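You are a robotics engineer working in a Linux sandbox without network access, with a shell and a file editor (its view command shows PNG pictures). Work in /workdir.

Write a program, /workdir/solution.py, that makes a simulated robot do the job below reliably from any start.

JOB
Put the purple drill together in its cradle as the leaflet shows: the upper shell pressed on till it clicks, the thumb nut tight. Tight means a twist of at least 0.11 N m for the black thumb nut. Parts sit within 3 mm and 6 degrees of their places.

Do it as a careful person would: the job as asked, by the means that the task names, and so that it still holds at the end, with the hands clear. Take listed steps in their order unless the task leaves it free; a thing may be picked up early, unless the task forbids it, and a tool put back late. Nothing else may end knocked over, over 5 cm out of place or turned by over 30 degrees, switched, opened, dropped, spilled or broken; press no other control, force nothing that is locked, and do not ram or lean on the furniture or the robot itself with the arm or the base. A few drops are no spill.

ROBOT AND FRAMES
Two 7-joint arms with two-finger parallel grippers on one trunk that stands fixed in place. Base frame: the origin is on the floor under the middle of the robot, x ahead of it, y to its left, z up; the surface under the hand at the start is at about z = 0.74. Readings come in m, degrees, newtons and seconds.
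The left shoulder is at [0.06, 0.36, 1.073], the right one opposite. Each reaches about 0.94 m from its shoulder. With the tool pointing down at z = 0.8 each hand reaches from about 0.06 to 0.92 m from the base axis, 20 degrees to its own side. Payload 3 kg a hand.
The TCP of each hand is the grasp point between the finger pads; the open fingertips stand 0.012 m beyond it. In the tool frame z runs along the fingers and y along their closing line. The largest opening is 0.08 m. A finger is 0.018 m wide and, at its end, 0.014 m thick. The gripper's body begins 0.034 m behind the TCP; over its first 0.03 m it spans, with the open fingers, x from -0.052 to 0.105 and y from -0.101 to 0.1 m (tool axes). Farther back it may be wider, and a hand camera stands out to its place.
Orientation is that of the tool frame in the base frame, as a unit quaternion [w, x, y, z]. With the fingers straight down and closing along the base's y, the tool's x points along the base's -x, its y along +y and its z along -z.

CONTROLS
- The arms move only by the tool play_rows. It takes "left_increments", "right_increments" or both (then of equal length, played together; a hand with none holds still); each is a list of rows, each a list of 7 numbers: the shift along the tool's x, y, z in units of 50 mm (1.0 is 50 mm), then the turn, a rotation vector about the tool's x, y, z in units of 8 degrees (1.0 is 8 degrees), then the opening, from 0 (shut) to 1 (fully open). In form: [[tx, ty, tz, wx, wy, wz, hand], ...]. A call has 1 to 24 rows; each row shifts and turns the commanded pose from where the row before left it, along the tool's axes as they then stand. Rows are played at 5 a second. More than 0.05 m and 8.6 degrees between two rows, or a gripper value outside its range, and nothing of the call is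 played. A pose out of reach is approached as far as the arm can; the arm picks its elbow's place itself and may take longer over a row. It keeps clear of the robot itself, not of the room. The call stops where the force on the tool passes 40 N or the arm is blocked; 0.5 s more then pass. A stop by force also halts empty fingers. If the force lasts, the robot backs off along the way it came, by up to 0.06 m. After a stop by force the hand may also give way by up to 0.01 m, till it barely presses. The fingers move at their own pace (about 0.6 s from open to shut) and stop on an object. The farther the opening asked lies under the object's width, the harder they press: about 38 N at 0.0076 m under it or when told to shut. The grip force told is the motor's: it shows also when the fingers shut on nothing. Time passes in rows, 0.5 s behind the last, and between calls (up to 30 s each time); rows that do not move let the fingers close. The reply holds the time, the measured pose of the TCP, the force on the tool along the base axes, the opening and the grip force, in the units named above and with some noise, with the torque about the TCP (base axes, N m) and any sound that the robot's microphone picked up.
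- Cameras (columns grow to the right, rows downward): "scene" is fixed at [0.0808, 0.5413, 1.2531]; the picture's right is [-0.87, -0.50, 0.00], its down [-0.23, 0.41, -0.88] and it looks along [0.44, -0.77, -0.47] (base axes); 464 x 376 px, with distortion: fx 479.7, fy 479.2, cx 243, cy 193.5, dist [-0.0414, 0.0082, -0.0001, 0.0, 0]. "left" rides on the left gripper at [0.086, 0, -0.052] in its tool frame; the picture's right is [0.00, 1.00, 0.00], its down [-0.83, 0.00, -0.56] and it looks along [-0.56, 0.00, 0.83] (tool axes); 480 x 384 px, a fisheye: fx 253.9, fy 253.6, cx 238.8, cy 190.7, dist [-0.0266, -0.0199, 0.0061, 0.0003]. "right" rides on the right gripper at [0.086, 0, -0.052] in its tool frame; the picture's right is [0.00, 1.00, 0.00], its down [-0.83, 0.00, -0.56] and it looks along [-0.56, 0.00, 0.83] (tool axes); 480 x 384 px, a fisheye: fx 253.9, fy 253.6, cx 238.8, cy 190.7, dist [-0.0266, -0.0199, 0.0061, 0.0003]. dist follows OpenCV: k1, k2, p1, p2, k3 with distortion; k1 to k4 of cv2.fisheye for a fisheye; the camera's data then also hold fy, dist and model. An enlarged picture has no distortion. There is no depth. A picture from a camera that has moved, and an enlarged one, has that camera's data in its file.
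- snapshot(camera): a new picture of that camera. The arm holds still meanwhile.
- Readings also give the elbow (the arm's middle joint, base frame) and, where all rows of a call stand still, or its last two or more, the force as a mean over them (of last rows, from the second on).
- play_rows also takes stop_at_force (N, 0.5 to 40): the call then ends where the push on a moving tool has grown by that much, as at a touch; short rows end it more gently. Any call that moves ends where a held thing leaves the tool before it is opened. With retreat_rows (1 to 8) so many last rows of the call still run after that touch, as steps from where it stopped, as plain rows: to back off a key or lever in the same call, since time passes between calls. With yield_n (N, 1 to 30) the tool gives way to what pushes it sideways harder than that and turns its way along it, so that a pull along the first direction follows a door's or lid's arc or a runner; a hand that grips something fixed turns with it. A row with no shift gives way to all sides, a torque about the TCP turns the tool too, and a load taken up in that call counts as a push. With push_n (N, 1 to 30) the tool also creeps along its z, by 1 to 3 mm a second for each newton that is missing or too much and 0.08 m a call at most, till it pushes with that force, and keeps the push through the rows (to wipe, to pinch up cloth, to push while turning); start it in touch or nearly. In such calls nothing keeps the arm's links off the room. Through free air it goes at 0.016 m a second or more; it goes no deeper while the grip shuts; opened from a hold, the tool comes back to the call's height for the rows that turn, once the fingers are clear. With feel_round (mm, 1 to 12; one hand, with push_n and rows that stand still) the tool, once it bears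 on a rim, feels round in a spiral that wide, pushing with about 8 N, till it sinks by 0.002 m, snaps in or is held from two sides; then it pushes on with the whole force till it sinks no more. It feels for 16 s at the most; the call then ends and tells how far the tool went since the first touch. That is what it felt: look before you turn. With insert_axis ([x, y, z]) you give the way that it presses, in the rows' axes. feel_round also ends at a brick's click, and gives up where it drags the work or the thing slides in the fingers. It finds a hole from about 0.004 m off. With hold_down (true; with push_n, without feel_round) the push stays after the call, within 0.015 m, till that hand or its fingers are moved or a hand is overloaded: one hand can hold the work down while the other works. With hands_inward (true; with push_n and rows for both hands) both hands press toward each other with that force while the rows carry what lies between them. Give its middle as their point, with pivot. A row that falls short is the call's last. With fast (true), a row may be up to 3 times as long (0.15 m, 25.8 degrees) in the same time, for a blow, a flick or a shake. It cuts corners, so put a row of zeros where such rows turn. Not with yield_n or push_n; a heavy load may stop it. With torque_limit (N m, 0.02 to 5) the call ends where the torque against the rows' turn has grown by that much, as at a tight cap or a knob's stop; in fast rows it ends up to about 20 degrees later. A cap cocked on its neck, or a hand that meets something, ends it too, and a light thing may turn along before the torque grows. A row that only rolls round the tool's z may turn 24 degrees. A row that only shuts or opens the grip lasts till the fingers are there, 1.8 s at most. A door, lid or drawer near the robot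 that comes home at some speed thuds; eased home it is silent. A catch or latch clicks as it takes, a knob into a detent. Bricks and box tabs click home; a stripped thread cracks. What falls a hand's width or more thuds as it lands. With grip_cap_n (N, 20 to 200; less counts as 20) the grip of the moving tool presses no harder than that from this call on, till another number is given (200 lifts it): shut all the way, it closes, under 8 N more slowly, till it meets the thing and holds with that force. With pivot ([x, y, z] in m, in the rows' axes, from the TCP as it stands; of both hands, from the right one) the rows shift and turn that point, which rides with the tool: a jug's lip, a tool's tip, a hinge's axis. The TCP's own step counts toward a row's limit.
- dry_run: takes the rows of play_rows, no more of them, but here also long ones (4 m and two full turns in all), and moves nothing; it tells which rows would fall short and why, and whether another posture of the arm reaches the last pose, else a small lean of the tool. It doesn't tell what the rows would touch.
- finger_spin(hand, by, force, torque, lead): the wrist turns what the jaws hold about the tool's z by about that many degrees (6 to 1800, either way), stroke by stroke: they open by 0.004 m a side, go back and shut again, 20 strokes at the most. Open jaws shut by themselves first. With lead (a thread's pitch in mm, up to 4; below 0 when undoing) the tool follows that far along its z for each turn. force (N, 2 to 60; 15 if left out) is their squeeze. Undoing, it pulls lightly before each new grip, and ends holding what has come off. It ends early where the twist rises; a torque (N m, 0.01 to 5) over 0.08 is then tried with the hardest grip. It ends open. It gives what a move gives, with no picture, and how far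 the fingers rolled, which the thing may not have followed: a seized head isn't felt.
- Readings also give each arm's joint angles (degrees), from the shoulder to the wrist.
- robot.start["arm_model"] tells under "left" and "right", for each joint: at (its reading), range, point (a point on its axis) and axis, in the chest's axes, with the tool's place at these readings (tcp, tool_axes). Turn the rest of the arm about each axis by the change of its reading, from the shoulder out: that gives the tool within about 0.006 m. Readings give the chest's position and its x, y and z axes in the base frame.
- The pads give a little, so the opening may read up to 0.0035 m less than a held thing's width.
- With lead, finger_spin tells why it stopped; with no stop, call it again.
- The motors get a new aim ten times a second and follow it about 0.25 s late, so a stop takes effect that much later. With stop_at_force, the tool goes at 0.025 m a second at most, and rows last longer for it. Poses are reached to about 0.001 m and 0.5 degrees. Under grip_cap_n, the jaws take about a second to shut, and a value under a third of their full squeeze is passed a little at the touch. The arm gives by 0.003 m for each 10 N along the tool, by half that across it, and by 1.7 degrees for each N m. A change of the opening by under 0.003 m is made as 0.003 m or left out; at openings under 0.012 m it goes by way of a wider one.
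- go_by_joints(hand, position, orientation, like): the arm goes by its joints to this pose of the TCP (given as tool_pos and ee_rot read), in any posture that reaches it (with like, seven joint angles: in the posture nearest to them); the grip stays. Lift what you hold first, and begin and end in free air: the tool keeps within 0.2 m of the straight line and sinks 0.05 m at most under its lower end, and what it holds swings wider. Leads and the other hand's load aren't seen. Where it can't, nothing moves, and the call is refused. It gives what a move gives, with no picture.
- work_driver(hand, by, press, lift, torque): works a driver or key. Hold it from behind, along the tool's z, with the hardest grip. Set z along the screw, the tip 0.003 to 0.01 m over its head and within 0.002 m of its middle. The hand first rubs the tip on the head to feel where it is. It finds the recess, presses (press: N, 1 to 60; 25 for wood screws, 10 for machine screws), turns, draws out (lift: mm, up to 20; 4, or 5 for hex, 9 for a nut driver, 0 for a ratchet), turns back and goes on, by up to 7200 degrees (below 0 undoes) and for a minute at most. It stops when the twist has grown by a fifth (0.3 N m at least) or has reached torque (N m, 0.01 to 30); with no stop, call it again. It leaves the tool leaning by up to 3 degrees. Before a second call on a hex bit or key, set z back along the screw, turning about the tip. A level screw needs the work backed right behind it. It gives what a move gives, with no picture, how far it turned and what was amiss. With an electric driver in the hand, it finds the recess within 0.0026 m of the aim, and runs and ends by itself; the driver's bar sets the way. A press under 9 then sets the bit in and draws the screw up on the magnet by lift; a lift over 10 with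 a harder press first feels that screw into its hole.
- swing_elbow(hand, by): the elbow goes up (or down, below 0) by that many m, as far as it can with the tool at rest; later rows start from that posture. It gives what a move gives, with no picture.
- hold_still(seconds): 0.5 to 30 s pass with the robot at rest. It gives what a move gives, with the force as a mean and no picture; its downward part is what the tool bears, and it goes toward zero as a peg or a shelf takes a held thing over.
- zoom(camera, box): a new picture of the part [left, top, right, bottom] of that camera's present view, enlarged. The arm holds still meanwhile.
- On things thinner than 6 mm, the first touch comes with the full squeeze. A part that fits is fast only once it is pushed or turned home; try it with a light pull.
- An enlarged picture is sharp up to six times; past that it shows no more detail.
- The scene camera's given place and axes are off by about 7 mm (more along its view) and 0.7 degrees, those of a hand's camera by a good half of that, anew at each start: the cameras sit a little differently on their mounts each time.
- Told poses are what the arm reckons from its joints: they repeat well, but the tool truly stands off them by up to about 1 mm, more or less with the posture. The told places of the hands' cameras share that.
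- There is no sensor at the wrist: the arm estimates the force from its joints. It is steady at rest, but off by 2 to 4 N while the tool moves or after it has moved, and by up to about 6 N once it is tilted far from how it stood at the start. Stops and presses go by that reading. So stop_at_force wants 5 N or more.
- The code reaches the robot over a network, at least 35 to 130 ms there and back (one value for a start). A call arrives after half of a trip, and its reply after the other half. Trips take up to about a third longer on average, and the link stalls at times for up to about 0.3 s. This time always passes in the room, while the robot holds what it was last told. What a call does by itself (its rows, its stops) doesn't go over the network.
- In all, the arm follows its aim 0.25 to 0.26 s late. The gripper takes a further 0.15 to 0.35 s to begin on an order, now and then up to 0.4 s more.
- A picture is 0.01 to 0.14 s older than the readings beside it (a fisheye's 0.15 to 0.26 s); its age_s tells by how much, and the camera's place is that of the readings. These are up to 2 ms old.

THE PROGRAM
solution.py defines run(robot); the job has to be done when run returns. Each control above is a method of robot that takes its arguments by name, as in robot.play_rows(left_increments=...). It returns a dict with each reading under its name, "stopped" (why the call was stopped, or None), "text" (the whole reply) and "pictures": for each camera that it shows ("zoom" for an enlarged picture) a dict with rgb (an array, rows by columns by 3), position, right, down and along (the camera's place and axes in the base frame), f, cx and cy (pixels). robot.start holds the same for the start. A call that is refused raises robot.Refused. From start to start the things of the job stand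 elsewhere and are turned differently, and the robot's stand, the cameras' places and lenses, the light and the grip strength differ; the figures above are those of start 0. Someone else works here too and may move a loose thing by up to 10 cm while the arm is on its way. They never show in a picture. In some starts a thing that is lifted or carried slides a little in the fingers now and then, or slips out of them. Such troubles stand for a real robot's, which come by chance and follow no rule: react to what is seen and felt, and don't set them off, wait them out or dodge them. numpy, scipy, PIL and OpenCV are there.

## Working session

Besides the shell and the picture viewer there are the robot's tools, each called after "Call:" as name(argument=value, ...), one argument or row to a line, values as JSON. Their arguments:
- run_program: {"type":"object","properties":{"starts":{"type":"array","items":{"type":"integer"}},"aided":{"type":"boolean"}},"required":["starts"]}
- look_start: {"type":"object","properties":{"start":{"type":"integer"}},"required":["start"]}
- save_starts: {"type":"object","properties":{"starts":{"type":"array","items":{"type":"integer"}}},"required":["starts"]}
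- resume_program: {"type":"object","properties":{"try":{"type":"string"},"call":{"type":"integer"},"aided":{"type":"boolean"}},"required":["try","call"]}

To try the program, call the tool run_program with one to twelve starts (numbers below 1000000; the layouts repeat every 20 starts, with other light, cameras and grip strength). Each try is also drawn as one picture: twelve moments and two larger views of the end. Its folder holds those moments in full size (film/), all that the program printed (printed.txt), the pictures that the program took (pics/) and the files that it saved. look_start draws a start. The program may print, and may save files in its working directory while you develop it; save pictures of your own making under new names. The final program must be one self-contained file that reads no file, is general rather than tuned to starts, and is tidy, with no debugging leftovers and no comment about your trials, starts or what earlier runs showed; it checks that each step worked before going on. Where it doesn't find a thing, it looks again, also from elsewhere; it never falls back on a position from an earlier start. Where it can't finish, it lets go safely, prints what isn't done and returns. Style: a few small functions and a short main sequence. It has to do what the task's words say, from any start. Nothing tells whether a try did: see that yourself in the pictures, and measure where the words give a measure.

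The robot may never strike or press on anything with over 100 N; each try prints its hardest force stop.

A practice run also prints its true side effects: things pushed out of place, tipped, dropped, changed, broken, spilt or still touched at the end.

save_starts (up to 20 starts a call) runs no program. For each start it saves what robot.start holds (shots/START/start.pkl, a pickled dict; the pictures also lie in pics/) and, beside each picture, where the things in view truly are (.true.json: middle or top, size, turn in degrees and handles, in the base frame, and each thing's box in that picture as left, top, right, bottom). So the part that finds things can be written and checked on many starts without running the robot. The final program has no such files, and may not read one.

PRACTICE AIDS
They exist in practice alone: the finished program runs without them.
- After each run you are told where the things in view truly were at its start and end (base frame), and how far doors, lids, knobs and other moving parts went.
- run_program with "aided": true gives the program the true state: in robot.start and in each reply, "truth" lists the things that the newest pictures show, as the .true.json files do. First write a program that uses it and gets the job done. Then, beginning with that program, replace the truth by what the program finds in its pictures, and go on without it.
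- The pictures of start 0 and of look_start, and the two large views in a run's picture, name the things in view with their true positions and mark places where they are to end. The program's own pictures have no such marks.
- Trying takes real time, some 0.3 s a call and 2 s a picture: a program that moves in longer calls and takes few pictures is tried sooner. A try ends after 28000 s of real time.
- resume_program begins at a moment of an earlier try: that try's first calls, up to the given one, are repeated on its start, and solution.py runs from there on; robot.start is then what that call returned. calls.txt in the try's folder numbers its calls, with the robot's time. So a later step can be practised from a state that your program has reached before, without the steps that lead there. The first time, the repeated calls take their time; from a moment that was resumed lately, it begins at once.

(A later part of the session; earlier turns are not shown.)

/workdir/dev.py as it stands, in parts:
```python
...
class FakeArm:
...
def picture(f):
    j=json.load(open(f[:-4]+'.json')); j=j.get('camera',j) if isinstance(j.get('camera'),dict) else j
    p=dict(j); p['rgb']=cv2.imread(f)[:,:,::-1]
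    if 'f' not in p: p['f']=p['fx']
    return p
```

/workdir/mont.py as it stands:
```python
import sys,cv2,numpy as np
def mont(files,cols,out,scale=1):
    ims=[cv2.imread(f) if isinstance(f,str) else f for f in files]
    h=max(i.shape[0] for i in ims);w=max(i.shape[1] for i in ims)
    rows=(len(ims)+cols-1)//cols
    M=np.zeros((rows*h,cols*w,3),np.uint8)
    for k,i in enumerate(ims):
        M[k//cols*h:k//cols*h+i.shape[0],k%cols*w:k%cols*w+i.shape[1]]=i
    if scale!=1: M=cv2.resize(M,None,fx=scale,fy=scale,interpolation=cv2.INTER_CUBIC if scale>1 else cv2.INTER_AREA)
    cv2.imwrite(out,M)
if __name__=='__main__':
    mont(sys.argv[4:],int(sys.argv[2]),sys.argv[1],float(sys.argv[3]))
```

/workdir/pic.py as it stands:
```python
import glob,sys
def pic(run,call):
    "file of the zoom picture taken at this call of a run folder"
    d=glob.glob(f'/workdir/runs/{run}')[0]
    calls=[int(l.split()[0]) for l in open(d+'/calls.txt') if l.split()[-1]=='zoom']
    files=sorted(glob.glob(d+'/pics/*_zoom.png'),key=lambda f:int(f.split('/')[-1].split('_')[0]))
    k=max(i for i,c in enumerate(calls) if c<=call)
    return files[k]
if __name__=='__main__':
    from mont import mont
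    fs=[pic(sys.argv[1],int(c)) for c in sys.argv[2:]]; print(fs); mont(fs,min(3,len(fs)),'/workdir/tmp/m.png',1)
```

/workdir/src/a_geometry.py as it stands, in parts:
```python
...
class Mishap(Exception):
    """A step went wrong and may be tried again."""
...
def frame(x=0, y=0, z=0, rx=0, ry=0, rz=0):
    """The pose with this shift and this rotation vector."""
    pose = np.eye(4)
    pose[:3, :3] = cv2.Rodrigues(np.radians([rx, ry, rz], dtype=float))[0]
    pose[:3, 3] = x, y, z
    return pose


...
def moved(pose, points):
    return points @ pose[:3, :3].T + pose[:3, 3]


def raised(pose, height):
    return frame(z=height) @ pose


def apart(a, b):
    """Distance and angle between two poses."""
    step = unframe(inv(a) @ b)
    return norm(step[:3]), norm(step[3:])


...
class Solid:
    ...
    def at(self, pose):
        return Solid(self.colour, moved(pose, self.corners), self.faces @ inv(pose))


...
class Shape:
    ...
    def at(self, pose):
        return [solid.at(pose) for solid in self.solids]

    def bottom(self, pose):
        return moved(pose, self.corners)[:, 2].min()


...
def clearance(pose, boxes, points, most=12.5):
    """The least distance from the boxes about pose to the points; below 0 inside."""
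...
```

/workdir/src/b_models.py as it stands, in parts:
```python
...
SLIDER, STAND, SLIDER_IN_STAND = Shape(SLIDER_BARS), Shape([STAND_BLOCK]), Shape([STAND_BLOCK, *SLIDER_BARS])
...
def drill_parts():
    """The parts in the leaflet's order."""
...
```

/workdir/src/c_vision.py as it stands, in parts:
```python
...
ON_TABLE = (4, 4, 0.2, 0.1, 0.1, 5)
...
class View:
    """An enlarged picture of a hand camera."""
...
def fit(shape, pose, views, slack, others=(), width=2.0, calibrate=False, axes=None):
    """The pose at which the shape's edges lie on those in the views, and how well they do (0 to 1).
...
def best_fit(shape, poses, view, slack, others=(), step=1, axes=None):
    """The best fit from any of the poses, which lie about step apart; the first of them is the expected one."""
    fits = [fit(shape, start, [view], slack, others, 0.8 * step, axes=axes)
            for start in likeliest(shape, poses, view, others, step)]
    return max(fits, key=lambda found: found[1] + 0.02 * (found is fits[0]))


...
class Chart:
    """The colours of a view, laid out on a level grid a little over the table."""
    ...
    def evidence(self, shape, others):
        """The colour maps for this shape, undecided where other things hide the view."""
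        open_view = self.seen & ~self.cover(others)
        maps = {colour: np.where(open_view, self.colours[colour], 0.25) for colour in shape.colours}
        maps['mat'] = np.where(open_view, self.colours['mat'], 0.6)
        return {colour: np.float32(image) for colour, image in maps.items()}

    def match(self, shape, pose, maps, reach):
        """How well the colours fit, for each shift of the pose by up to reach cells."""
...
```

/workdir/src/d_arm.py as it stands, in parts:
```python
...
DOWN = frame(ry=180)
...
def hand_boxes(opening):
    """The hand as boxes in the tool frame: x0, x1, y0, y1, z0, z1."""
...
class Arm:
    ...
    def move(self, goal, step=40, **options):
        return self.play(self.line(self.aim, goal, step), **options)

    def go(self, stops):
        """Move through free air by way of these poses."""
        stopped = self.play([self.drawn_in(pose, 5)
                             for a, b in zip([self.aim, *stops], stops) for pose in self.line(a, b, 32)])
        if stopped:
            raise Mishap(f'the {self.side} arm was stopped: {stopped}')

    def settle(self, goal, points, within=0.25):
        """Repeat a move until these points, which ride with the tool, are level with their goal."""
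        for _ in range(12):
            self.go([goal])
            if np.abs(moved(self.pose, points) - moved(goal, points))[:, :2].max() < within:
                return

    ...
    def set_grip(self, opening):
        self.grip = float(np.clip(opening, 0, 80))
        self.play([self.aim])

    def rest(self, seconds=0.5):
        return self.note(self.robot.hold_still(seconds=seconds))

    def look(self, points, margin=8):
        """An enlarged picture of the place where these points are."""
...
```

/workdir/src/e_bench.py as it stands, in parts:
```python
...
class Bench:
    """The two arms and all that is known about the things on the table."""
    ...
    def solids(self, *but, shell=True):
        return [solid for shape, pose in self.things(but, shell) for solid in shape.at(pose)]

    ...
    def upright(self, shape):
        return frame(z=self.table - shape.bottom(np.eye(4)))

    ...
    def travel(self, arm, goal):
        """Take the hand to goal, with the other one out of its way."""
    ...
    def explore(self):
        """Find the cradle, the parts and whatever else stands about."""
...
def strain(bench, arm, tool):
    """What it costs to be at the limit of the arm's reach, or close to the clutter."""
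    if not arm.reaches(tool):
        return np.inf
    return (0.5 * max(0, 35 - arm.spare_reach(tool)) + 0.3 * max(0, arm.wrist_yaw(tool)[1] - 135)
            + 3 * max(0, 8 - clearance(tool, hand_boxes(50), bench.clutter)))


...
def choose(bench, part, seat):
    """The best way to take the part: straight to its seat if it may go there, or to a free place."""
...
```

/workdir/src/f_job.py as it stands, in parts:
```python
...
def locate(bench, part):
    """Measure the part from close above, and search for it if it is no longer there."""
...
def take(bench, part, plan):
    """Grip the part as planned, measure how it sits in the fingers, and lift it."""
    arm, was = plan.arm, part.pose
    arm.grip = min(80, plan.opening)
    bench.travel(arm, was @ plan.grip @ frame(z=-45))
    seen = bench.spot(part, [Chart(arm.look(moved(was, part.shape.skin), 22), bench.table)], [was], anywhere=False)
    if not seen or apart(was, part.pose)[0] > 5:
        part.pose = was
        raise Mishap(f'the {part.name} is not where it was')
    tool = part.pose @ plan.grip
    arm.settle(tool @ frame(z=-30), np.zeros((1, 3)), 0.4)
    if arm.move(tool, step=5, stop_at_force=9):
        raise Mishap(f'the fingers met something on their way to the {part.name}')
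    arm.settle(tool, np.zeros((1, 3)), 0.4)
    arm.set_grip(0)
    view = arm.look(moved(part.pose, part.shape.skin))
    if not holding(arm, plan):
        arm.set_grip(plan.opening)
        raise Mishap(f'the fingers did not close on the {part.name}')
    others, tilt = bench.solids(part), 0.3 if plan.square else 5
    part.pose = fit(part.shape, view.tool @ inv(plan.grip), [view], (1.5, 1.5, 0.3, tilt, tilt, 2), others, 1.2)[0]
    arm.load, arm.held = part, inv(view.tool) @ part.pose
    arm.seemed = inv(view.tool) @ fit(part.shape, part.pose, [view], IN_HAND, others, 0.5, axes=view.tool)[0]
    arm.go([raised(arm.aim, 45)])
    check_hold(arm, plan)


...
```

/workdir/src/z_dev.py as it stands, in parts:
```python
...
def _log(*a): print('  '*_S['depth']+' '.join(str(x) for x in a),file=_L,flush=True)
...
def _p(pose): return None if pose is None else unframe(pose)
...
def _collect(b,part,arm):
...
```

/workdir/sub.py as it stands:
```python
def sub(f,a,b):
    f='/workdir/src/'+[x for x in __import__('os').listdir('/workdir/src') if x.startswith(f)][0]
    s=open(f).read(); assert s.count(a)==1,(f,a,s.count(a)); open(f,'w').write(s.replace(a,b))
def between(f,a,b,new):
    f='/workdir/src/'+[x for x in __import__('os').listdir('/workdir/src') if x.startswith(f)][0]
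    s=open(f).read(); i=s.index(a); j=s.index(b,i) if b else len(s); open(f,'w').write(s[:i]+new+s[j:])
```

View /workdir/tmp/m.png

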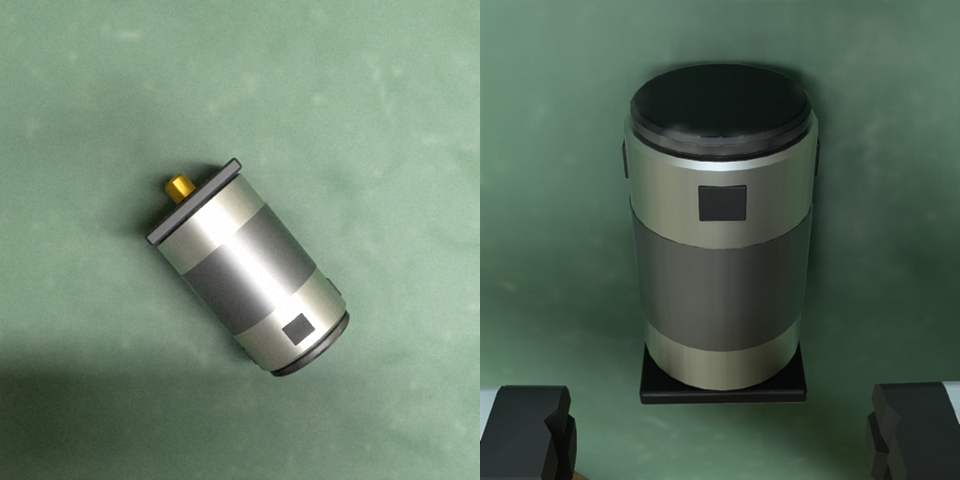

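```bash
cd /workdir && sed -n '/^#16[0-9].*place motor/,/lowered/p' runs/022_start0/log.txt | cut -c1-220 | head -60; python pic.py 022_start0 169 174
```

```text
#164 [266s] place motor
  #164 [269s] locate motor
    #169 search MOTOR [(0.38, array([779.2, -98.8, -78.2])), (0.38, array([779.2, -98.8, -78.2]))]
    spot motor [779.2 -98.8 757.8  -0.   -0.  -78.2] err [ 0.2  0.2 -0.2] yaw -0.2 tilt 0
  plan right cost 83 pitch 0 roll 0 w 36 open 39 lift 6 seats True goal [ 689.7 -128.   778.5   -0.1   -0.1  -89.7]
  #169 [288s] take motor
    #174 search MOTOR [(0.38, array([779.3, -98.7, -78.1]))]
    spot motor [779.3 -98.7 757.7   0.    0.  -78.1] err [ 0.3  0.3 -0.3] yaw -0.1 tilt 0
    #176 settle [ 0.2 -0.3  0.4 -0.1  0.1  0.1]
    #177 play_rows {'stop_at_force': 9} STOP: the force on the tool changed by as much as was asked; the commanded p F [-1.0, 0.7, -2.2] pos [0.7794, -0.0967, 0.7748] op 0.0396 []
    !! Mishap the fingers met something on their way to the motor
  #177 [305s] recover motor
  #179 [309s] locate motor
    #184 search MOTOR [(0.37, array([779.1, -98.6, -78.2])), (0.37, array([779.1, -98.6, -78.2]))]
    spot motor [779.1 -98.6 757.7   0.    0.  -78.2] err [ 0.1  0.4 -0.3] yaw -0.2 tilt 0
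  plan right cost 85 pitch 0 roll 0 w 36 open 39 lift 6 seats True goal [ 689.7 -128.   778.5   -0.1   -0.1  -89.7]
  #184 [325s] take motor
    #189 search MOTOR [(0.37, array([779.1, -98.7, -78.2]))]
    spot motor [779.1 -98.7 757.6   0.    0.  -78.2] err [ 0.1  0.3 -0.4] yaw -0.2 tilt 0
    #191 settle [-0.4 -0.2 -0.2 -0.   0.4 -0.2]
    #192 play_rows {'stop_at_force': 9} STOP: the force on the tool changed by as much as was asked; the commanded p F [0.2, 0.7, -2.7] pos [0.7789, -0.0965, 0.7689] op 0.0396 []
    !! Mishap the fingers met something on their way to the motor
  #192 [334s] recover motor
  #194 [339s] locate motor
    #199 search MOTOR [(0.37, array([779.1, -98.5, -78.2])), (0.37, array([779.1, -98.5, -78.2]))]
    spot motor [779.1 -98.5 757.8  -0.   -0.  -78.2] err [ 0.1  0.5 -0.2] yaw -0.2 tilt 0
  plan right cost 83 pitch 0 roll 0 w 36 open 39 lift 6 seats True goal [ 689.7 -128.   778.5   -0.1   -0.1  -89.7]
  #199 [353s] take motor
    #204 search MOTOR [(0.36, array([779.4, -98.7, -78.1]))]
    spot motor [779.4 -98.7 757.6   0.    0.  -78.1] err [ 0.4  0.3 -0.4] yaw -0.1 tilt 0
    #206 settle [ 0.3 -0.1 -0.4 -0.1 -0.1  0.2]
    #207 play_rows {'stop_at_force': 9} STOP: None F [-1.2, 3.4, -0.4] pos [0.779, -0.0962, 0.7657] op 0.0396 []
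    #210 settle [ 0.3 -0.1  0.1 -0.2  0.2  0.1]
    #213 fit6 MOTOR moved [-0.3 -0.1  0.2  0.  -0.   0.1] merit 0.67
    #213 fit7 MOTOR moved [ 0.  0.  0.  0. -0. -0.] merit 0.67
    held vs plan [-0.3 -0.1  0.2  0.  -0.   0.1] opening 35.3 err [  0.    1.3 -45.5] yaw -0.2 tilt 0
  #214 [365s] put_in motor
    #220 hold8 same [-0.1  0.   0.1 -0.1  0.  -0. ] [0.65, 0.61, 0.45, 0.65, 0.35, 0.33, 0.4] op 35.3
    #222 fit9 LOWER_SHELL moved [-0.   0.1  0.  -0.   0.   0. ] merit 0.67
    #224 settle [-0.1 -0.   0.5  0.1  0.1  0.1]
    #225 play_rows {'stop_at_force': 7} STOP: None F [-0.1, 1.1, -1.0] pos [0.6899, -0.126, 0.7927] op 0.0353 []
    lowered [-0.3  0.   6.4  0.1 -0.1 -0.1] lift 6
['/workdir/runs/022_start0/pics/197_zoom.png', '/workdir/runs/022_start0/pics/203_zoom.png']
```

View /workdir/tmp/m.png

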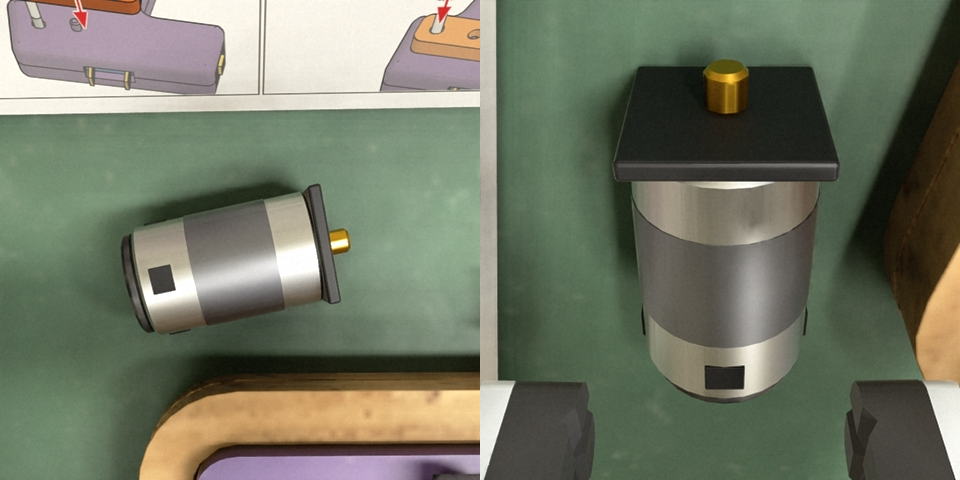

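```bash
cd /workdir && grep -l "left the tool" runs/*/log.txt; for f in runs/*/log.txt; do grep -B7 -A4 "STOP: the held thing left" $f | grep -E "held vs plan|STOP: the held|SLIP|plan |take|put_in|set_down" | cut -c1-190 | sed "s|^|$(basename $(dirname $f)) |"; done; cat t6.py
```

```text
runs/015_start2/log.txt
runs/016_start2/log.txt
runs/022_start0/log.txt
runs/022_start3/log.txt
015_start2     #138 play_rows {} STOP: the held thing left the tool; the commanded pose is now the measured o F [-2.2, -0.3, 0.0] pos [0.7396, -0.3285, 0.813] op 0.0336 []
016_start2     held vs plan [-0.2  1.1  0.1  0.1 -0.1 -0.8] opening 19.0 err [  0.7   0.9 -44.9] yaw 0.1 tilt 0
016_start2   #307 [227s] put_in speed board
016_start2     #309 play_rows {} STOP: the held thing left the tool; the commanded pose is now the measured o F [-0.8, 0.0, -0.5] pos [0.5946, -0.0783, 0.8325] op 0.0 []
022_start0     held vs plan [ 0.1 -0.1 -0.2 -0.   0.2  0.2] opening 16.8 err [  0.8   1.6 -44.3] yaw -0.0 tilt 0
022_start0   #618 [768s] put_in bit holder
022_start0     #620 play_rows {} STOP: the held thing left the tool; the commanded pose is now the measured o F [0.8, -0.1, -2.9] pos [0.6675, -0.4511, 0.8537] op 0.0 ['heard: thud']
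022_start0   SLIP bit holder at [ 665.8 -445.4  845.5    0.3   -0.1  -73.5]
022_start3     #258 play_rows {} STOP: the held thing left the tool; the commanded pose is now the measured o F [-0.8, 1.0, -0.3] pos [0.7068, -0.3827, 0.8092] op 0.0 []
022_start3   SLIP trigger switch at [ 706.7 -382.9  796.5   -0.1   -0.3 -165.1]
022_start3     #450 play_rows {} STOP: the held thing left the tool; the commanded pose is now the measured o F [0.7, -0.2, -0.6] pos [0.577, -0.2286, 0.808] op 0.0 []
022_start3   SLIP work light at [ 576.8 -229.1  794.9   -0.4    0.2 -116.2]
022_start3     held vs plan [ 0.2  0.1 -0.2 -0.1 -0.3  0.4] opening 17.1 err [  0.8  -0.1 -45.2] yaw 0.2 tilt 0
022_start3   #494 [648s] put_in work light
022_start3     #496 play_rows {} STOP: the held thing left the tool; the commanded pose is now the measured o F [0.1, -0.1, -0.9] pos [0.6802, -0.0543, 0.8285] op 0.0 []
022_start3   SLIP work light at [680.2 -54.5 815.   -0.5  -0.  -92.7]
from dev import *
import sys
KEY=['drill gearbox','drill motor','trigger switch','direction slider','speed control board','work light','contact block','upper drill shell','bit holder','black thumb nut']
CL=pickle.load(open('tmp/clutter.pkl','rb'))
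class Rb: pass
def bench_of(s):
    r=Rb(); r.start=pickle.load(open(f'shots/{s}/start.pkl','rb')); b=Bench(r); V,T=survey(s)
    b.shell=T['lower drill shell']; b.stand=T['direction slider']; b.clutter=CL[s]
    for a in b.arms: a.shell=b.shell
    for p,k in zip(b.parts,KEY): p.pose=T[k]
    return b
def desc(p):
    z=p.grip[:3,:3].T@[0,0,-1]
    return f'{p.arm.side[0].upper()}{p.cost:.0f}'+(f' p{np.degrees(np.arcsin(z[0])):.0f}' if abs(z[0])>.01 else '')+(f' r{np.degrees(np.arcsin(z[1])):.0f}' if abs(z[1])>.01 else '')+(f' l{p.lift}' if p.lift else '')+(f' s{(p.opening-p.width)/2}' if p.opening-p.width<7.9 else '')
def simulate(b,o):
    t0=time.time(); ok=True
    for part in b.parts:
        o+='|'
        try:
            for k in range(8):
                aside=in_the_way(b); m=aside or part
                p=choose(b,m,aside is None); d=desc(p); m.pose=p.goal
                if p.cost>25 or not p.seats: o+=m.name.split()[-1][:3]+' '+d
                if p.seats: break
                o+=' >> '
            else: o+='LOOP'; ok=False
        except Trouble: o+=m.name+' NONE'; ok=False
        part.pose=b.shell@frame(*part.seat); part.seated=True
    print(o,f'{time.time()-t0:.0f}s',flush=True); return ok
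if __name__=='__main__':
  for s in map(int,sys.argv[1:]): simulate(bench_of(s),f'{s:2d}')
```

```bash
cd /workdir && cat runs/02[0-2]*/log.txt | grep -E " fit[0-9]+ " | awk '{print $3, $NF}' | sort | awk '{a[$1]=a[$1]" "$2} END{for(k in a) print k, a[k]}' | cut -c1-260; cat runs/02[0-2]*/log.txt | grep -E " inspect" | sed 's/ err.*//' | cut -c1-150 | awk '{$1="";$2="";print}' | sort | head -60; python - <<'EOF'
import pickle
s=pickle.load(open('/workdir/shots/0/start.pkl','rb'))
m=s['arm_model']['right']
for k in m: print(k,m[k])
EOF
```

```text
NUT  0.44 0.44 0.46 0.48 0.48 0.49 0.49 0.50 0.51 0.54 0.54 0.58
GEARBOX  0.48 0.49 0.49 0.49 0.60 0.61
HOLDER  0.69 0.69 0.73 0.73 0.78 0.78 0.79 0.79
CONTACTS  0.46 0.47 0.51 0.54 0.54 0.56 0.61 0.63 0.73 0.74
TRIGGER  0.64 0.64 0.66 0.67 0.69 0.69 0.71 0.71 0.73 0.74
SLIDER  0.38 0.39 0.46 0.46 0.47 0.52
UPPER_SHELL  0.54 0.59 0.61 0.64 0.70 0.72
BOARD  0.71 0.73 0.73 0.74 0.78 0.79
LOWER_SHELL  0.00 0.00 0.00 0.00 0.00 0.00 0.00 0.00 0.37 0.38 0.41 0.51 0.55 0.57 0.58 0.61 0.63 0.65 0.65 0.66 0.66 0.66 0.66 0.67 0.71 0.72 0.78 0.78
LIGHT  0.56 0.56 0.57 0.59 0.60 0.60 0.74 0.74 0.74 0.75 0.75 0.77
MOTOR  0.54 0.54 0.60 0.64 0.67 0.67
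  bit holder [ 0.3 -0. -0.2 0.1 0. 0.5] [0.84, 0.84, 0.84, 0.66, 0.84, 0.84, 0.84]
  bit holder [ 0.4 0.1 -0.1 -0.1 0. 0.1] [0.81, 0.81, 0.81, 0.81, 0.77, 0.59, 0.42]
  bit holder [0.4 0.5 0.2 0.1 0. 0. ] [0.84, 0.84, 0.84, 0.83, 0.59, 0.84, 0.84]
  contact block [ 0.4 0.8 -0.2 0.1 -0.4 0.1] [0.78, 0.74, 0.78, 0.6, 0.51, 0.78, 0.6]
  contact block [-0. -0.4 0. 0.1 -0.3 0.5] [0.76, 0.76, 0.76, 0.61, 0.74, 0.57, 0.76]
  contact block [-0.4 0.3 -0.2 -0.1 -0.5 0.1] [0.77, 0.75, 0.74, 0.61, 0.6, 0.76, 0.75]
  direction slider [ 0.1 -0.5 0.4 0.1 -0.3 -0.1] [0.66, 0.66, 0.66, 0.66, 0.45, 0.65, 0.66]
  direction slider [ 0.1 0.5 0.2 -0.1 -0.1 0. ] [0.52, 0.29, 0.5, 0.51, 0.27, 0.27, 0.52]
  gearbox [ 0.3 0.1 -0.9 0.6 -0.2 0.1] [0.55, 0.56, 0.46, 0.47, 0.55, 0.47, 0.37]
  gearbox [-0.6 0.3 -0.5 0.5 0.2 -0.1] [0.52, 0.52, 0.44, 0.52, 0.45, 0.46, 0.43]
  gearbox [-1.1 -0.3 -0.2 -0. 0.5 0.5] [0.42, 0.35, 0.34, 0.32, 0.33, 0.36, 0.27]
  motor [ 0.4 0.2 -0.4 0.4 0.1 -0.1] [0.72, 0.72, 0.72, 0.44, 0.52, 0.63, 0.72]
  motor [-0.5 0.3 0.6 0.1 -0.6 -0.4] [0.58, 0.57, 0.58, 0.5, 0.5, 0.48, 0.47]
  speed board [-0.7 -0.1 -0.4 -0.2 0.3 0.2] [0.88, 0.58, 0.6, 0.59, 0.71, 0.88, 0.55]
  speed board [-0.7 0.5 -0.2 -0.4 0.3 -0.2] [0.84, 0.69, 0.74, 0.52, 0.48, 0.71, 0.5]
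  speed board [-1.4 -0.3 -0. 0.1 -0.1 0.1] [0.74, 0.72, 0.57, 0.57, 0.77, 0.84, 0.57]
  thumb nut [ 0.1 -0.1 4.4 -0.1 -0.3 -0.3] [0.38, 0.43, 0.39, 0.43, 0.42, 0.4, 0.42]
  thumb nut [ 0.3 0.4 4.9 0.1 0.8 -0. ] [0.16, 0.42, 0.36, 0.42, 0.35, 0.41, 0.41]
  thumb nut [ 0.8 0.8 4.9 0.3 1. -0.1] [0.17, 0.44, 0.44, 0.33, 0.34, 0.44, 0.44]
  thumb nut [ 0.9 -1.6 1.7 -1.3 -0. 0.1] [0.46, 0.45, 0.46, 0.36, 0.47, 0.45, 0.34]
  thumb nut [-0. 0.1 5.2 -0.6 -0. 0.1] [0.38, 0.41, 0.41, 0.41, 0.4, 0.41, 0.4]
  thumb nut [-0.1 -1.7 0.8 -0.8 -0.2 -0.3] [0.41, 0.41, 0.41, 0.3, 0.3, 0.4, 0.41]
  thumb nut [-0.1 0.8 4.6 0.1 0.5 0.2] [0.13, 0.43, 0.31, 0.42, 0.42, 0.41, 0.42]
  thumb nut [-0.2 -1.8 3.8 -0.9 -0.2 -0.1] [0.28, 0.43, 0.43, 0.44, 0.33, 0.43, 0.31]
  thumb nut [-0.3 0.7 4.7 0.6 -0.7 -0. ] [0.35, 0.45, 0.39, 0.45, 0.24, 0.44, 0.38]
  thumb nut [-0.5 1.1 1.2 0.6 0.3 0.1] [0.54, 0.54, 0.54, 0.54, 0.55, 0.54, 0.55]
  thumb nut [-0.8 -1.2 1.5 -1.1 0.6 -0.3] [0.44, 0.37, 0.43, 0.43, 0.35, 0.43, 0.43]
  thumb nut [-1.1 -1.9 1.6 -0.5 0. 0.6] [0.36, 0.36, 0.28, 0.33, 0.3, 0.37, 0.36]
  thumb nut [-1.2 -1.9 3.9 -0.8 -0.2 0.5] [0.3, 0.43, 0.38, 0.26, 0.42, 0.43, 0.43]
  thumb nut [-1.3 -1.7 1.3 -0.7 -0.2 0.6] [0.42, 0.41, 0.27, 0.29, 0.39, 0.39, 0.39]
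  thumb nut [0.3 1.3 4.1 0.8 0.2 0.5] [0.22, 0.54, 0.54, 0.54, 0.54, 0.54, 0.54]
  thumb nut [0.4 0.9 1.8 0.7 0.1 0.7] [0.5, 0.5, 0.5, 0.5, 0.5, 0.5, 0.5]
  trigger switch [ 0.1 -0.1 -0.2 0.2 -0.1 0.1] [0.72, 0.54, 0.54, 0.54, 0.52, 0.51, 0.53]
  trigger switch [ 0.4 0.2 -0.2 0.3 0.2 0.4] [0.76, 0.74, 0.76, 0.59, 0.57, 0.73, 0.52]
  trigger switch [-0.2 0.4 0.2 -0.1 -0.6 -0. ] [0.74, 0.73, 0.56, 0.72, 0.74, 0.51, 0.49]
  upper shell [ 0. -0.1 2.7 -0. 0.2 -0. ] [0.61, 0.73, 0.6, 0.45, 0.53, 0.46, 0.38]
  upper shell [-0. -0.8 3. 0.2 0.2 0.2] [0.59, 0.7, 0.52, 0.35, 0.36, 0.4, 0.54]
  upper shell [-0.5 -0.6 2.1 0.2 -0.1 0.3] [0.62, 0.62, 0.58, 0.45, 0.45, 0.45, 0.59]
  work light [ 0.2 -0. -0.4 -1.2 -0.1 -0. ] [0.83, 0.67, 0.83, 0.83, 0.82, 0.83, 0.83]
  work light [ 0.6 0.1 -0.3 3. 0.1 0.1] [0.82, 0.83, 0.69, 0.81, 0.83, 0.57, 0.83]
  work light [-0.2 0.7 0.1 2.4 -0.1 0.4] [0.83, 0.8, 0.71, 0.82, 0.78, 0.71, 0.56]
at [-2.27, -19.94, -0.6, 134.97, -0.36, 65.05, -2.71]
range [[-164.0, 164.0], [-99.0, 99.0], [-164.0, 164.0], [6.0, 174.0], [-164.0, 164.0], [-33.0, 179.0], [-209.0, 119.0]]
point [[0.06, -0.36, 0.0], [0.06, -0.36, 0.0], [-0.0477, -0.3557, 0.2971], [0.0298, -0.3597, 0.3252], [0.4121, -0.3783, 0.2375], [0.4121, -0.3783, 0.2375], [0.4999, -0.3826, 0.1303]]
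axis [[0.0, 0.0, 1.0], [0.0396, 0.9992, 0.0], [-0.3408, 0.0135, 0.94], [0.0494, 0.9988, 0.0036], [0.905, -0.0433, -0.4231], [0.0468, 0.9989, -0.0021], [-0.0015, -0.002, -1.0]]
slides [False, False, False, False, False, False, False]
tcp [0.4997, -0.3828, 0.0303]
tool_axes [[-1.0, -0.0004, 0.0015], [-0.0004, 1.0, -0.002], [-0.0015, -0.002, -1.0]]
```

```bash
cd /workdir && cat > t15.py <<'EOF'
from dev import *
from pic import pic
import re,sys
P={p.name:p for p in drill_parts()}
rng=np.random.default_rng(0)
def nums(s): return [float(x) for x in re.findall(r'-?\d+\.?\d*',s)]
for run in sys.argv[1:]:
    L=open(f'runs/{run}/log.txt').read().split('\n'); A={}
    for i,l in enumerate(L):
        s=l.strip()
        if s.startswith('cal '):
            a=FakeArm(s.split()[1]); a.camera_error=frame(*nums(s)[:6]); A[a.side]=a
        if s.startswith('spot') and 'None' not in s: last=frame(*nums(s)[:6])
        if s.startswith('plan'): side=s.split()[1]; op=float(s.split('open ')[1].split()[0])
        if re.match(r'#\d+ \[\d+s\] take',s):
            part=P[s.split('take ')[1]]; n=[x for x in L[i+1:i+4] if 'search' in x]
            if not n: continue
            n=int(n[0].split()[0][1:]); A[side].opening=op
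            v=View(A[side],picture(pic(run,n))); ch=Chart(v,740); sh=part.shape
            oth=STAND.at(last) if sh is SLIDER else []
            maps=ch.evidence(sh,oth)
            def sc(p):
                q,e=fit(sh,p,[v],ON_TABLE,oth,2.5); return q,e,ch.match(sh,q,maps,1).max()
            q,e,c=sc(last); bad=[]
            for k in range(12):
                d=rng.normal(size=2); d*=rng.uniform(6,25)/norm(d)
                q2,e2,c2=sc(frame(*d)@last@frame(rz=rng.normal()*8))
                if apart(q,q2)[0]>3 : bad.append((round(e2*c2**.5,2),round(e2,2),round(float(c2),2)))
            print(run,n,part.name,f'e {e:.2f} c {c:.2f} m {e*c**.5:.2f}','bad',[tuple(map(float,b)) for b in sorted(bad)[-2:]])
EOF
OMP_NUM_THREADS=1 python t15.py 022_start0 022_start1 022_start3 | awk '!/motor/ || n++<6' | awk '!/slider/ || m++<5' | sort -k3,3 | cut -c5-140
```

```text
start0 610 bit holder e 0.87 c 0.56 m 0.66 bad [(0.09, 0.14, 0.41), (0.1, 0.15, 0.46)]
start0 661 bit holder e 0.87 c 0.63 m 0.69 bad [(0.3, 0.38, 0.61), (0.3, 0.39, 0.61)]
start1 872 bit holder e 0.82 c 0.50 m 0.58 bad [(0.28, 0.42, 0.45), (0.28, 0.42, 0.45)]
start3 690 bit holder e 0.84 c 0.70 m 0.70 bad [(0.09, 0.17, 0.32), (0.33, 0.43, 0.57)]
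start0 433 contact block e 0.60 c 0.73 m 0.52 bad [(0.12, 0.16, 0.54), (0.18, 0.26, 0.46)]
start0 469 contact block e 0.66 c 0.75 m 0.57 bad [(0.22, 0.27, 0.63), (0.22, 0.3, 0.54)]
start1 718 contact block e 0.59 c 0.58 m 0.45 bad [(0.1, 0.15, 0.39), (0.11, 0.17, 0.4)]
start1 732 contact block e 0.60 c 0.61 m 0.47 bad [(0.16, 0.24, 0.43), (0.2, 0.26, 0.58)]
start1 761 contact block e 0.76 c 0.63 m 0.61 bad [(0.19, 0.3, 0.42), (0.2, 0.29, 0.51)]
start3 570 contact block e 0.71 c 0.59 m 0.55 bad [(0.15, 0.22, 0.44), (0.16, 0.25, 0.41)]
start0 306 direction slider e 0.59 c 0.48 m 0.41 bad [(0.16, 0.26, 0.38), (0.17, 0.25, 0.46)]
start1 459 direction slider e 0.49 c 0.48 m 0.34 bad [(0.11, 0.18, 0.4), (0.13, 0.2, 0.4)]
start1 504 direction slider e 0.15 c 0.37 m 0.09 bad [(0.13, 0.2, 0.39), (0.13, 0.21, 0.39)]
start1 516 direction slider e 0.14 c 0.37 m 0.08 bad [(0.11, 0.17, 0.4), (0.13, 0.2, 0.39)]
start1 528 direction slider e 0.15 c 0.37 m 0.09 bad [(0.09, 0.14, 0.38), (0.13, 0.2, 0.39)]
start0 130 gearbox e 0.54 c 0.68 m 0.45 bad [(0.12, 0.16, 0.59), (0.17, 0.2, 0.66)]
start1 162 gearbox e 0.46 c 0.44 m 0.31 bad [(0.13, 0.2, 0.39), (0.15, 0.23, 0.42)]
start3 130 gearbox e 0.44 c 0.47 m 0.30 bad [(0.13, 0.2, 0.42), (0.15, 0.23, 0.45)]
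start0 174 motor e 0.67 c 0.56 m 0.50 bad [(0.1, 0.18, 0.32), (0.11, 0.17, 0.43)]
start0 189 motor e 0.66 c 0.56 m 0.49 bad [(0.07, 0.1, 0.48), (0.07, 0.11, 0.43)]
start0 204 motor e 0.65 c 0.55 m 0.48 bad [(0.07, 0.12, 0.28), (0.09, 0.14, 0.42)]
start1 213 motor e 0.53 c 0.31 m 0.29 bad [(0.05, 0.1, 0.25), (0.05, 0.1, 0.26)]
start1 231 motor e 0.54 c 0.31 m 0.30 bad [(0.06, 0.12, 0.25), (0.08, 0.15, 0.3)]
start1 249 motor e 0.55 c 0.31 m 0.31 bad [(0.05, 0.1, 0.23), (0.06, 0.11, 0.27)]
start0 345 speed board e 0.81 c 0.49 m 0.57 bad [(0.42, 0.64, 0.43), (0.43, 0.64, 0.44)]
start1 636 speed board e 0.83 c 0.62 m 0.65 bad [(0.47, 0.66, 0.51), (0.47, 0.66, 0.51)]
start3 384 speed board e 0.62 c 0.54 m 0.45 bad [(0.37, 0.59, 0.4), (0.38, 0.56, 0.45)]
start0 698 thumb nut e 0.63 c 0.67 m 0.51 bad [(0.06, 0.11, 0.32), (0.07, 0.11, 0.43)]
start1 923 thumb nut e 0.35 c 0.65 m 0.28 bad [(0.07, 0.1, 0.49), (0.07, 0.13, 0.29)]
start3 724 thumb nut e 0.58 c 0.71 m 0.49 bad [(0.09, 0.11, 0.67), (0.12, 0.14, 0.69)]
start0 241 trigger switch e 0.69 c 0.61 m 0.54 bad [(0.09, 0.17, 0.27), (0.19, 0.25, 0.57)]
start0 271 trigger switch e 0.76 c 0.78 m 0.67 bad [(0.18, 0.24, 0.54), (0.21, 0.24, 0.76)]
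start1 427 trigger switch e 0.69 c 0.64 m 0.56 bad [(0.12, 0.16, 0.57), (0.14, 0.19, 0.53)]
start3 249 trigger switch e 0.74 c 0.53 m 0.54 bad [(0.18, 0.25, 0.5), (0.22, 0.32, 0.47)]
start3 296 trigger switch e 0.74 c 0.62 m 0.58 bad [(0.15, 0.19, 0.56), (0.29, 0.39, 0.55)]
start0 562 upper shell e 0.72 c 0.71 m 0.60 bad [(0.21, 0.26, 0.68), (0.33, 0.39, 0.69)]
start1 800 upper shell e 0.61 c 0.69 m 0.50 bad [(0.18, 0.23, 0.58), (0.22, 0.28, 0.63)]
start3 624 upper shell e 0.64 c 0.69 m 0.53 bad [(0.2, 0.26, 0.63), (0.23, 0.29, 0.62)]
start0 389 work light e 0.82 c 0.75 m 0.71 bad [(0.14, 0.21, 0.41), (0.19, 0.23, 0.65)]
start1 130 work light e 0.84 c 0.59 m 0.64 bad [(0.09, 0.16, 0.35), (0.09, 0.17, 0.24)]
start1 681 work light e 0.62 c 0.48 m 0.43 bad [(0.12, 0.19, 0.43), (0.18, 0.27, 0.44)]
start3 442 work light e 0.82 c 0.78 m 0.72 bad [(0.1, 0.19, 0.24), (0.1, 0.19, 0.25)]
start3 487 work light e 0.82 c 0.77 m 0.72 bad [(0.09, 0.17, 0.28), (0.1, 0.2, 0.25)]
start3 537 work light e 0.83 c 0.63 m 0.66 bad [(0.1, 0.2, 0.24), (0.1, 0.21, 0.22)]
```

```bash
cd /workdir && cp -r src src_bak2 && python - <<'EOF'
from sub import *
between('f',"    seen = bench.spot(part, [Chart(arm.look(moved(was","    tool = part.pose @ plan.grip\n    arm.settle(tool @ frame(z=-30)",
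'''    view = arm.look(moved(was, part.shape.skin), 22)
    poses = [frame(*shift) @ was for shift in sorted(product(np.arange(-15, 16, 1.5), repeat=2), key=norm)]
    pose, merit = best_fit(part.shape, poses, view, ON_TABLE, bench.solids(part), step=2)
    if merit < 0.27 or apart(was, pose)[0] > 5:
        raise Mishap(f'the {part.name} is not where it was')
    part.pose = pose
''')
sub('e',"+ 3 * max(0, 8 - clearance(tool, hand_boxes(50), bench.clutter)))","+ np.interp(clearance(tool, hand_boxes(50), bench.clutter), (-10, 2, 8), (300, 18, 0)))")
EOF
cat > tmp/drop.py <<'EOF'

def _resume(robot):
    b=Bench(robot); b.explore()
    rng=np.random.default_rng(int(abs(b.shell[1,3])*100))
    mode=int(rng.integers(2))
    for i in (3,9,2,4,5,6,8,1,0):
        part=b.parts[i]
        try:
            locate(b,part); plan=choose(b,part,False); arm=plan.arm
            take(b,part,plan)
            mode=(mode+1)%2
            if mode==0 and i>1:
                spot=moved(b.shell,np.r_[rng.uniform(-60,50),rng.uniform(-100,100),0]); spot[2]=b.table+85-part.shape.bottom(np.eye(4))
                b.travel(arm,frame(*spot)@frame(*-plan.goal[:3,3])@plan.goal@inv(arm.held))
            else:
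                b.travel(arm,raised(plan.goal,70)@inv(arm.held))
                if i<2: arm.go([arm.aim@frame(rx=28)])
                elif i not in(3,9): arm.go([arm.aim@frame(ry=rng.uniform(45,60))])
            at=arm.pose@arm.held; _log('NOTE drop',part.name,mode,_p(at))
            arm.set_grip(80); arm.rest(); arm.load=None
            arm.go([raised(arm.aim,40)])
        except (Mishap,Trouble) as e:
            _log('NOTE',e); arm.load=None; arm.aim=arm.pose; arm.set_grip(80); arm.move(raised(arm.aim,60)); at=arm.pose
        part.pose=frame(*at[:2,3])@b.upright(part.shape)
        try: _collect(b,part,arm)
        except (Mishap,Trouble) as e: _log('NOTE',e)
        part.pose=None; part.seated=True
EOF
python - <<'EOF'
exec(open('/workdir/dev.py').read())
t=DOWN@frame(ry=50); print('camera side z',t[2,0])
EOF
OMP_NUM_THREADS=1 python t6.py 0 1 2 3 4 5 6 7 8 9 > tmp/o1.txt & cd /workdir; OMP_NUM_THREADS=1 python t6.py 10 11 12 13 14 15 16 17 18 19 > tmp/o2.txt; wait; cat tmp/o1.txt tmp/o2.txt
```

```text
camera side z 0.7660444431189779
 0||mot R42 p6 >> |swi R29 p-12 >> ||||blo R10 >> ||| 23s
 1|lig R2 >> ||||||blo R256 p18 >> ||| 25s
 2|||||||||| 5s
 3|gea R43 p24 r5 l5|mot R4 >> mot L74 p18 r-11 l15|swi R26 p12 l3|sli R28 p24 l3|||||| 47s
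 4|gea R11 r6 >> |mot R13 r-6 >> |||||||| 23s
 5|gea R30 r12 l5|mot R34 p12 l7|||||||| 15s
 6||mot R45 p-6 l7|||||||| 8s
 7||mot R35 p6 >> ||||lig R30 p18 >> |||| 26s
 8|||||||||| 6s
 9|||||||blo R1 >> ||| 8s
10|hol R6 >> |mot R49 p-6 >> ||||lig R27 p-6 l1|blo R31 p-18 r-6 >> ||| 32s
11|||||boa R88 p-24 >> ||blo L14 p6 >> |||nut R41 p-12 69s
12|gea R18 p24 >> gea R37 r12 l7|mot R4 >> mot L74 p18 r-11 l15|swi R29 p12 l3|sli R28 p24 l3||work light NONE|||| 75s
13|blo R34 p6 s2.5 >> |mot L77 p6 r12 l13||||lig R1 >> |||| 24s
14||mot R16 p6 r-6 >> mot R32 p12 l9|swi R1 >> ||||||| 19s
15||mot R1 >> |||boa R32||blo R45 p-12 r-6 >> ||| 21s
16|hol R24 >> nut R10 >> gea R61 p18 r-17 l12||||boa R115 p-24 >> ||||| 38s
17|||||boa R33 p6 >> ||blo R10 >> ||| 15s
18|boa L39 p6 >> lig L115 p-18 s1.5 >> gea R1 >> |mot L31 r-6 l11|||||||| 18s
19|gearbox NONE|mot R54 r12 l13||||lig R31 p6 >> |||hol R27 p-6| 36s
```

```bash
cd /workdir && ./mk tmp/drop.py
```

```text
(no output)
```

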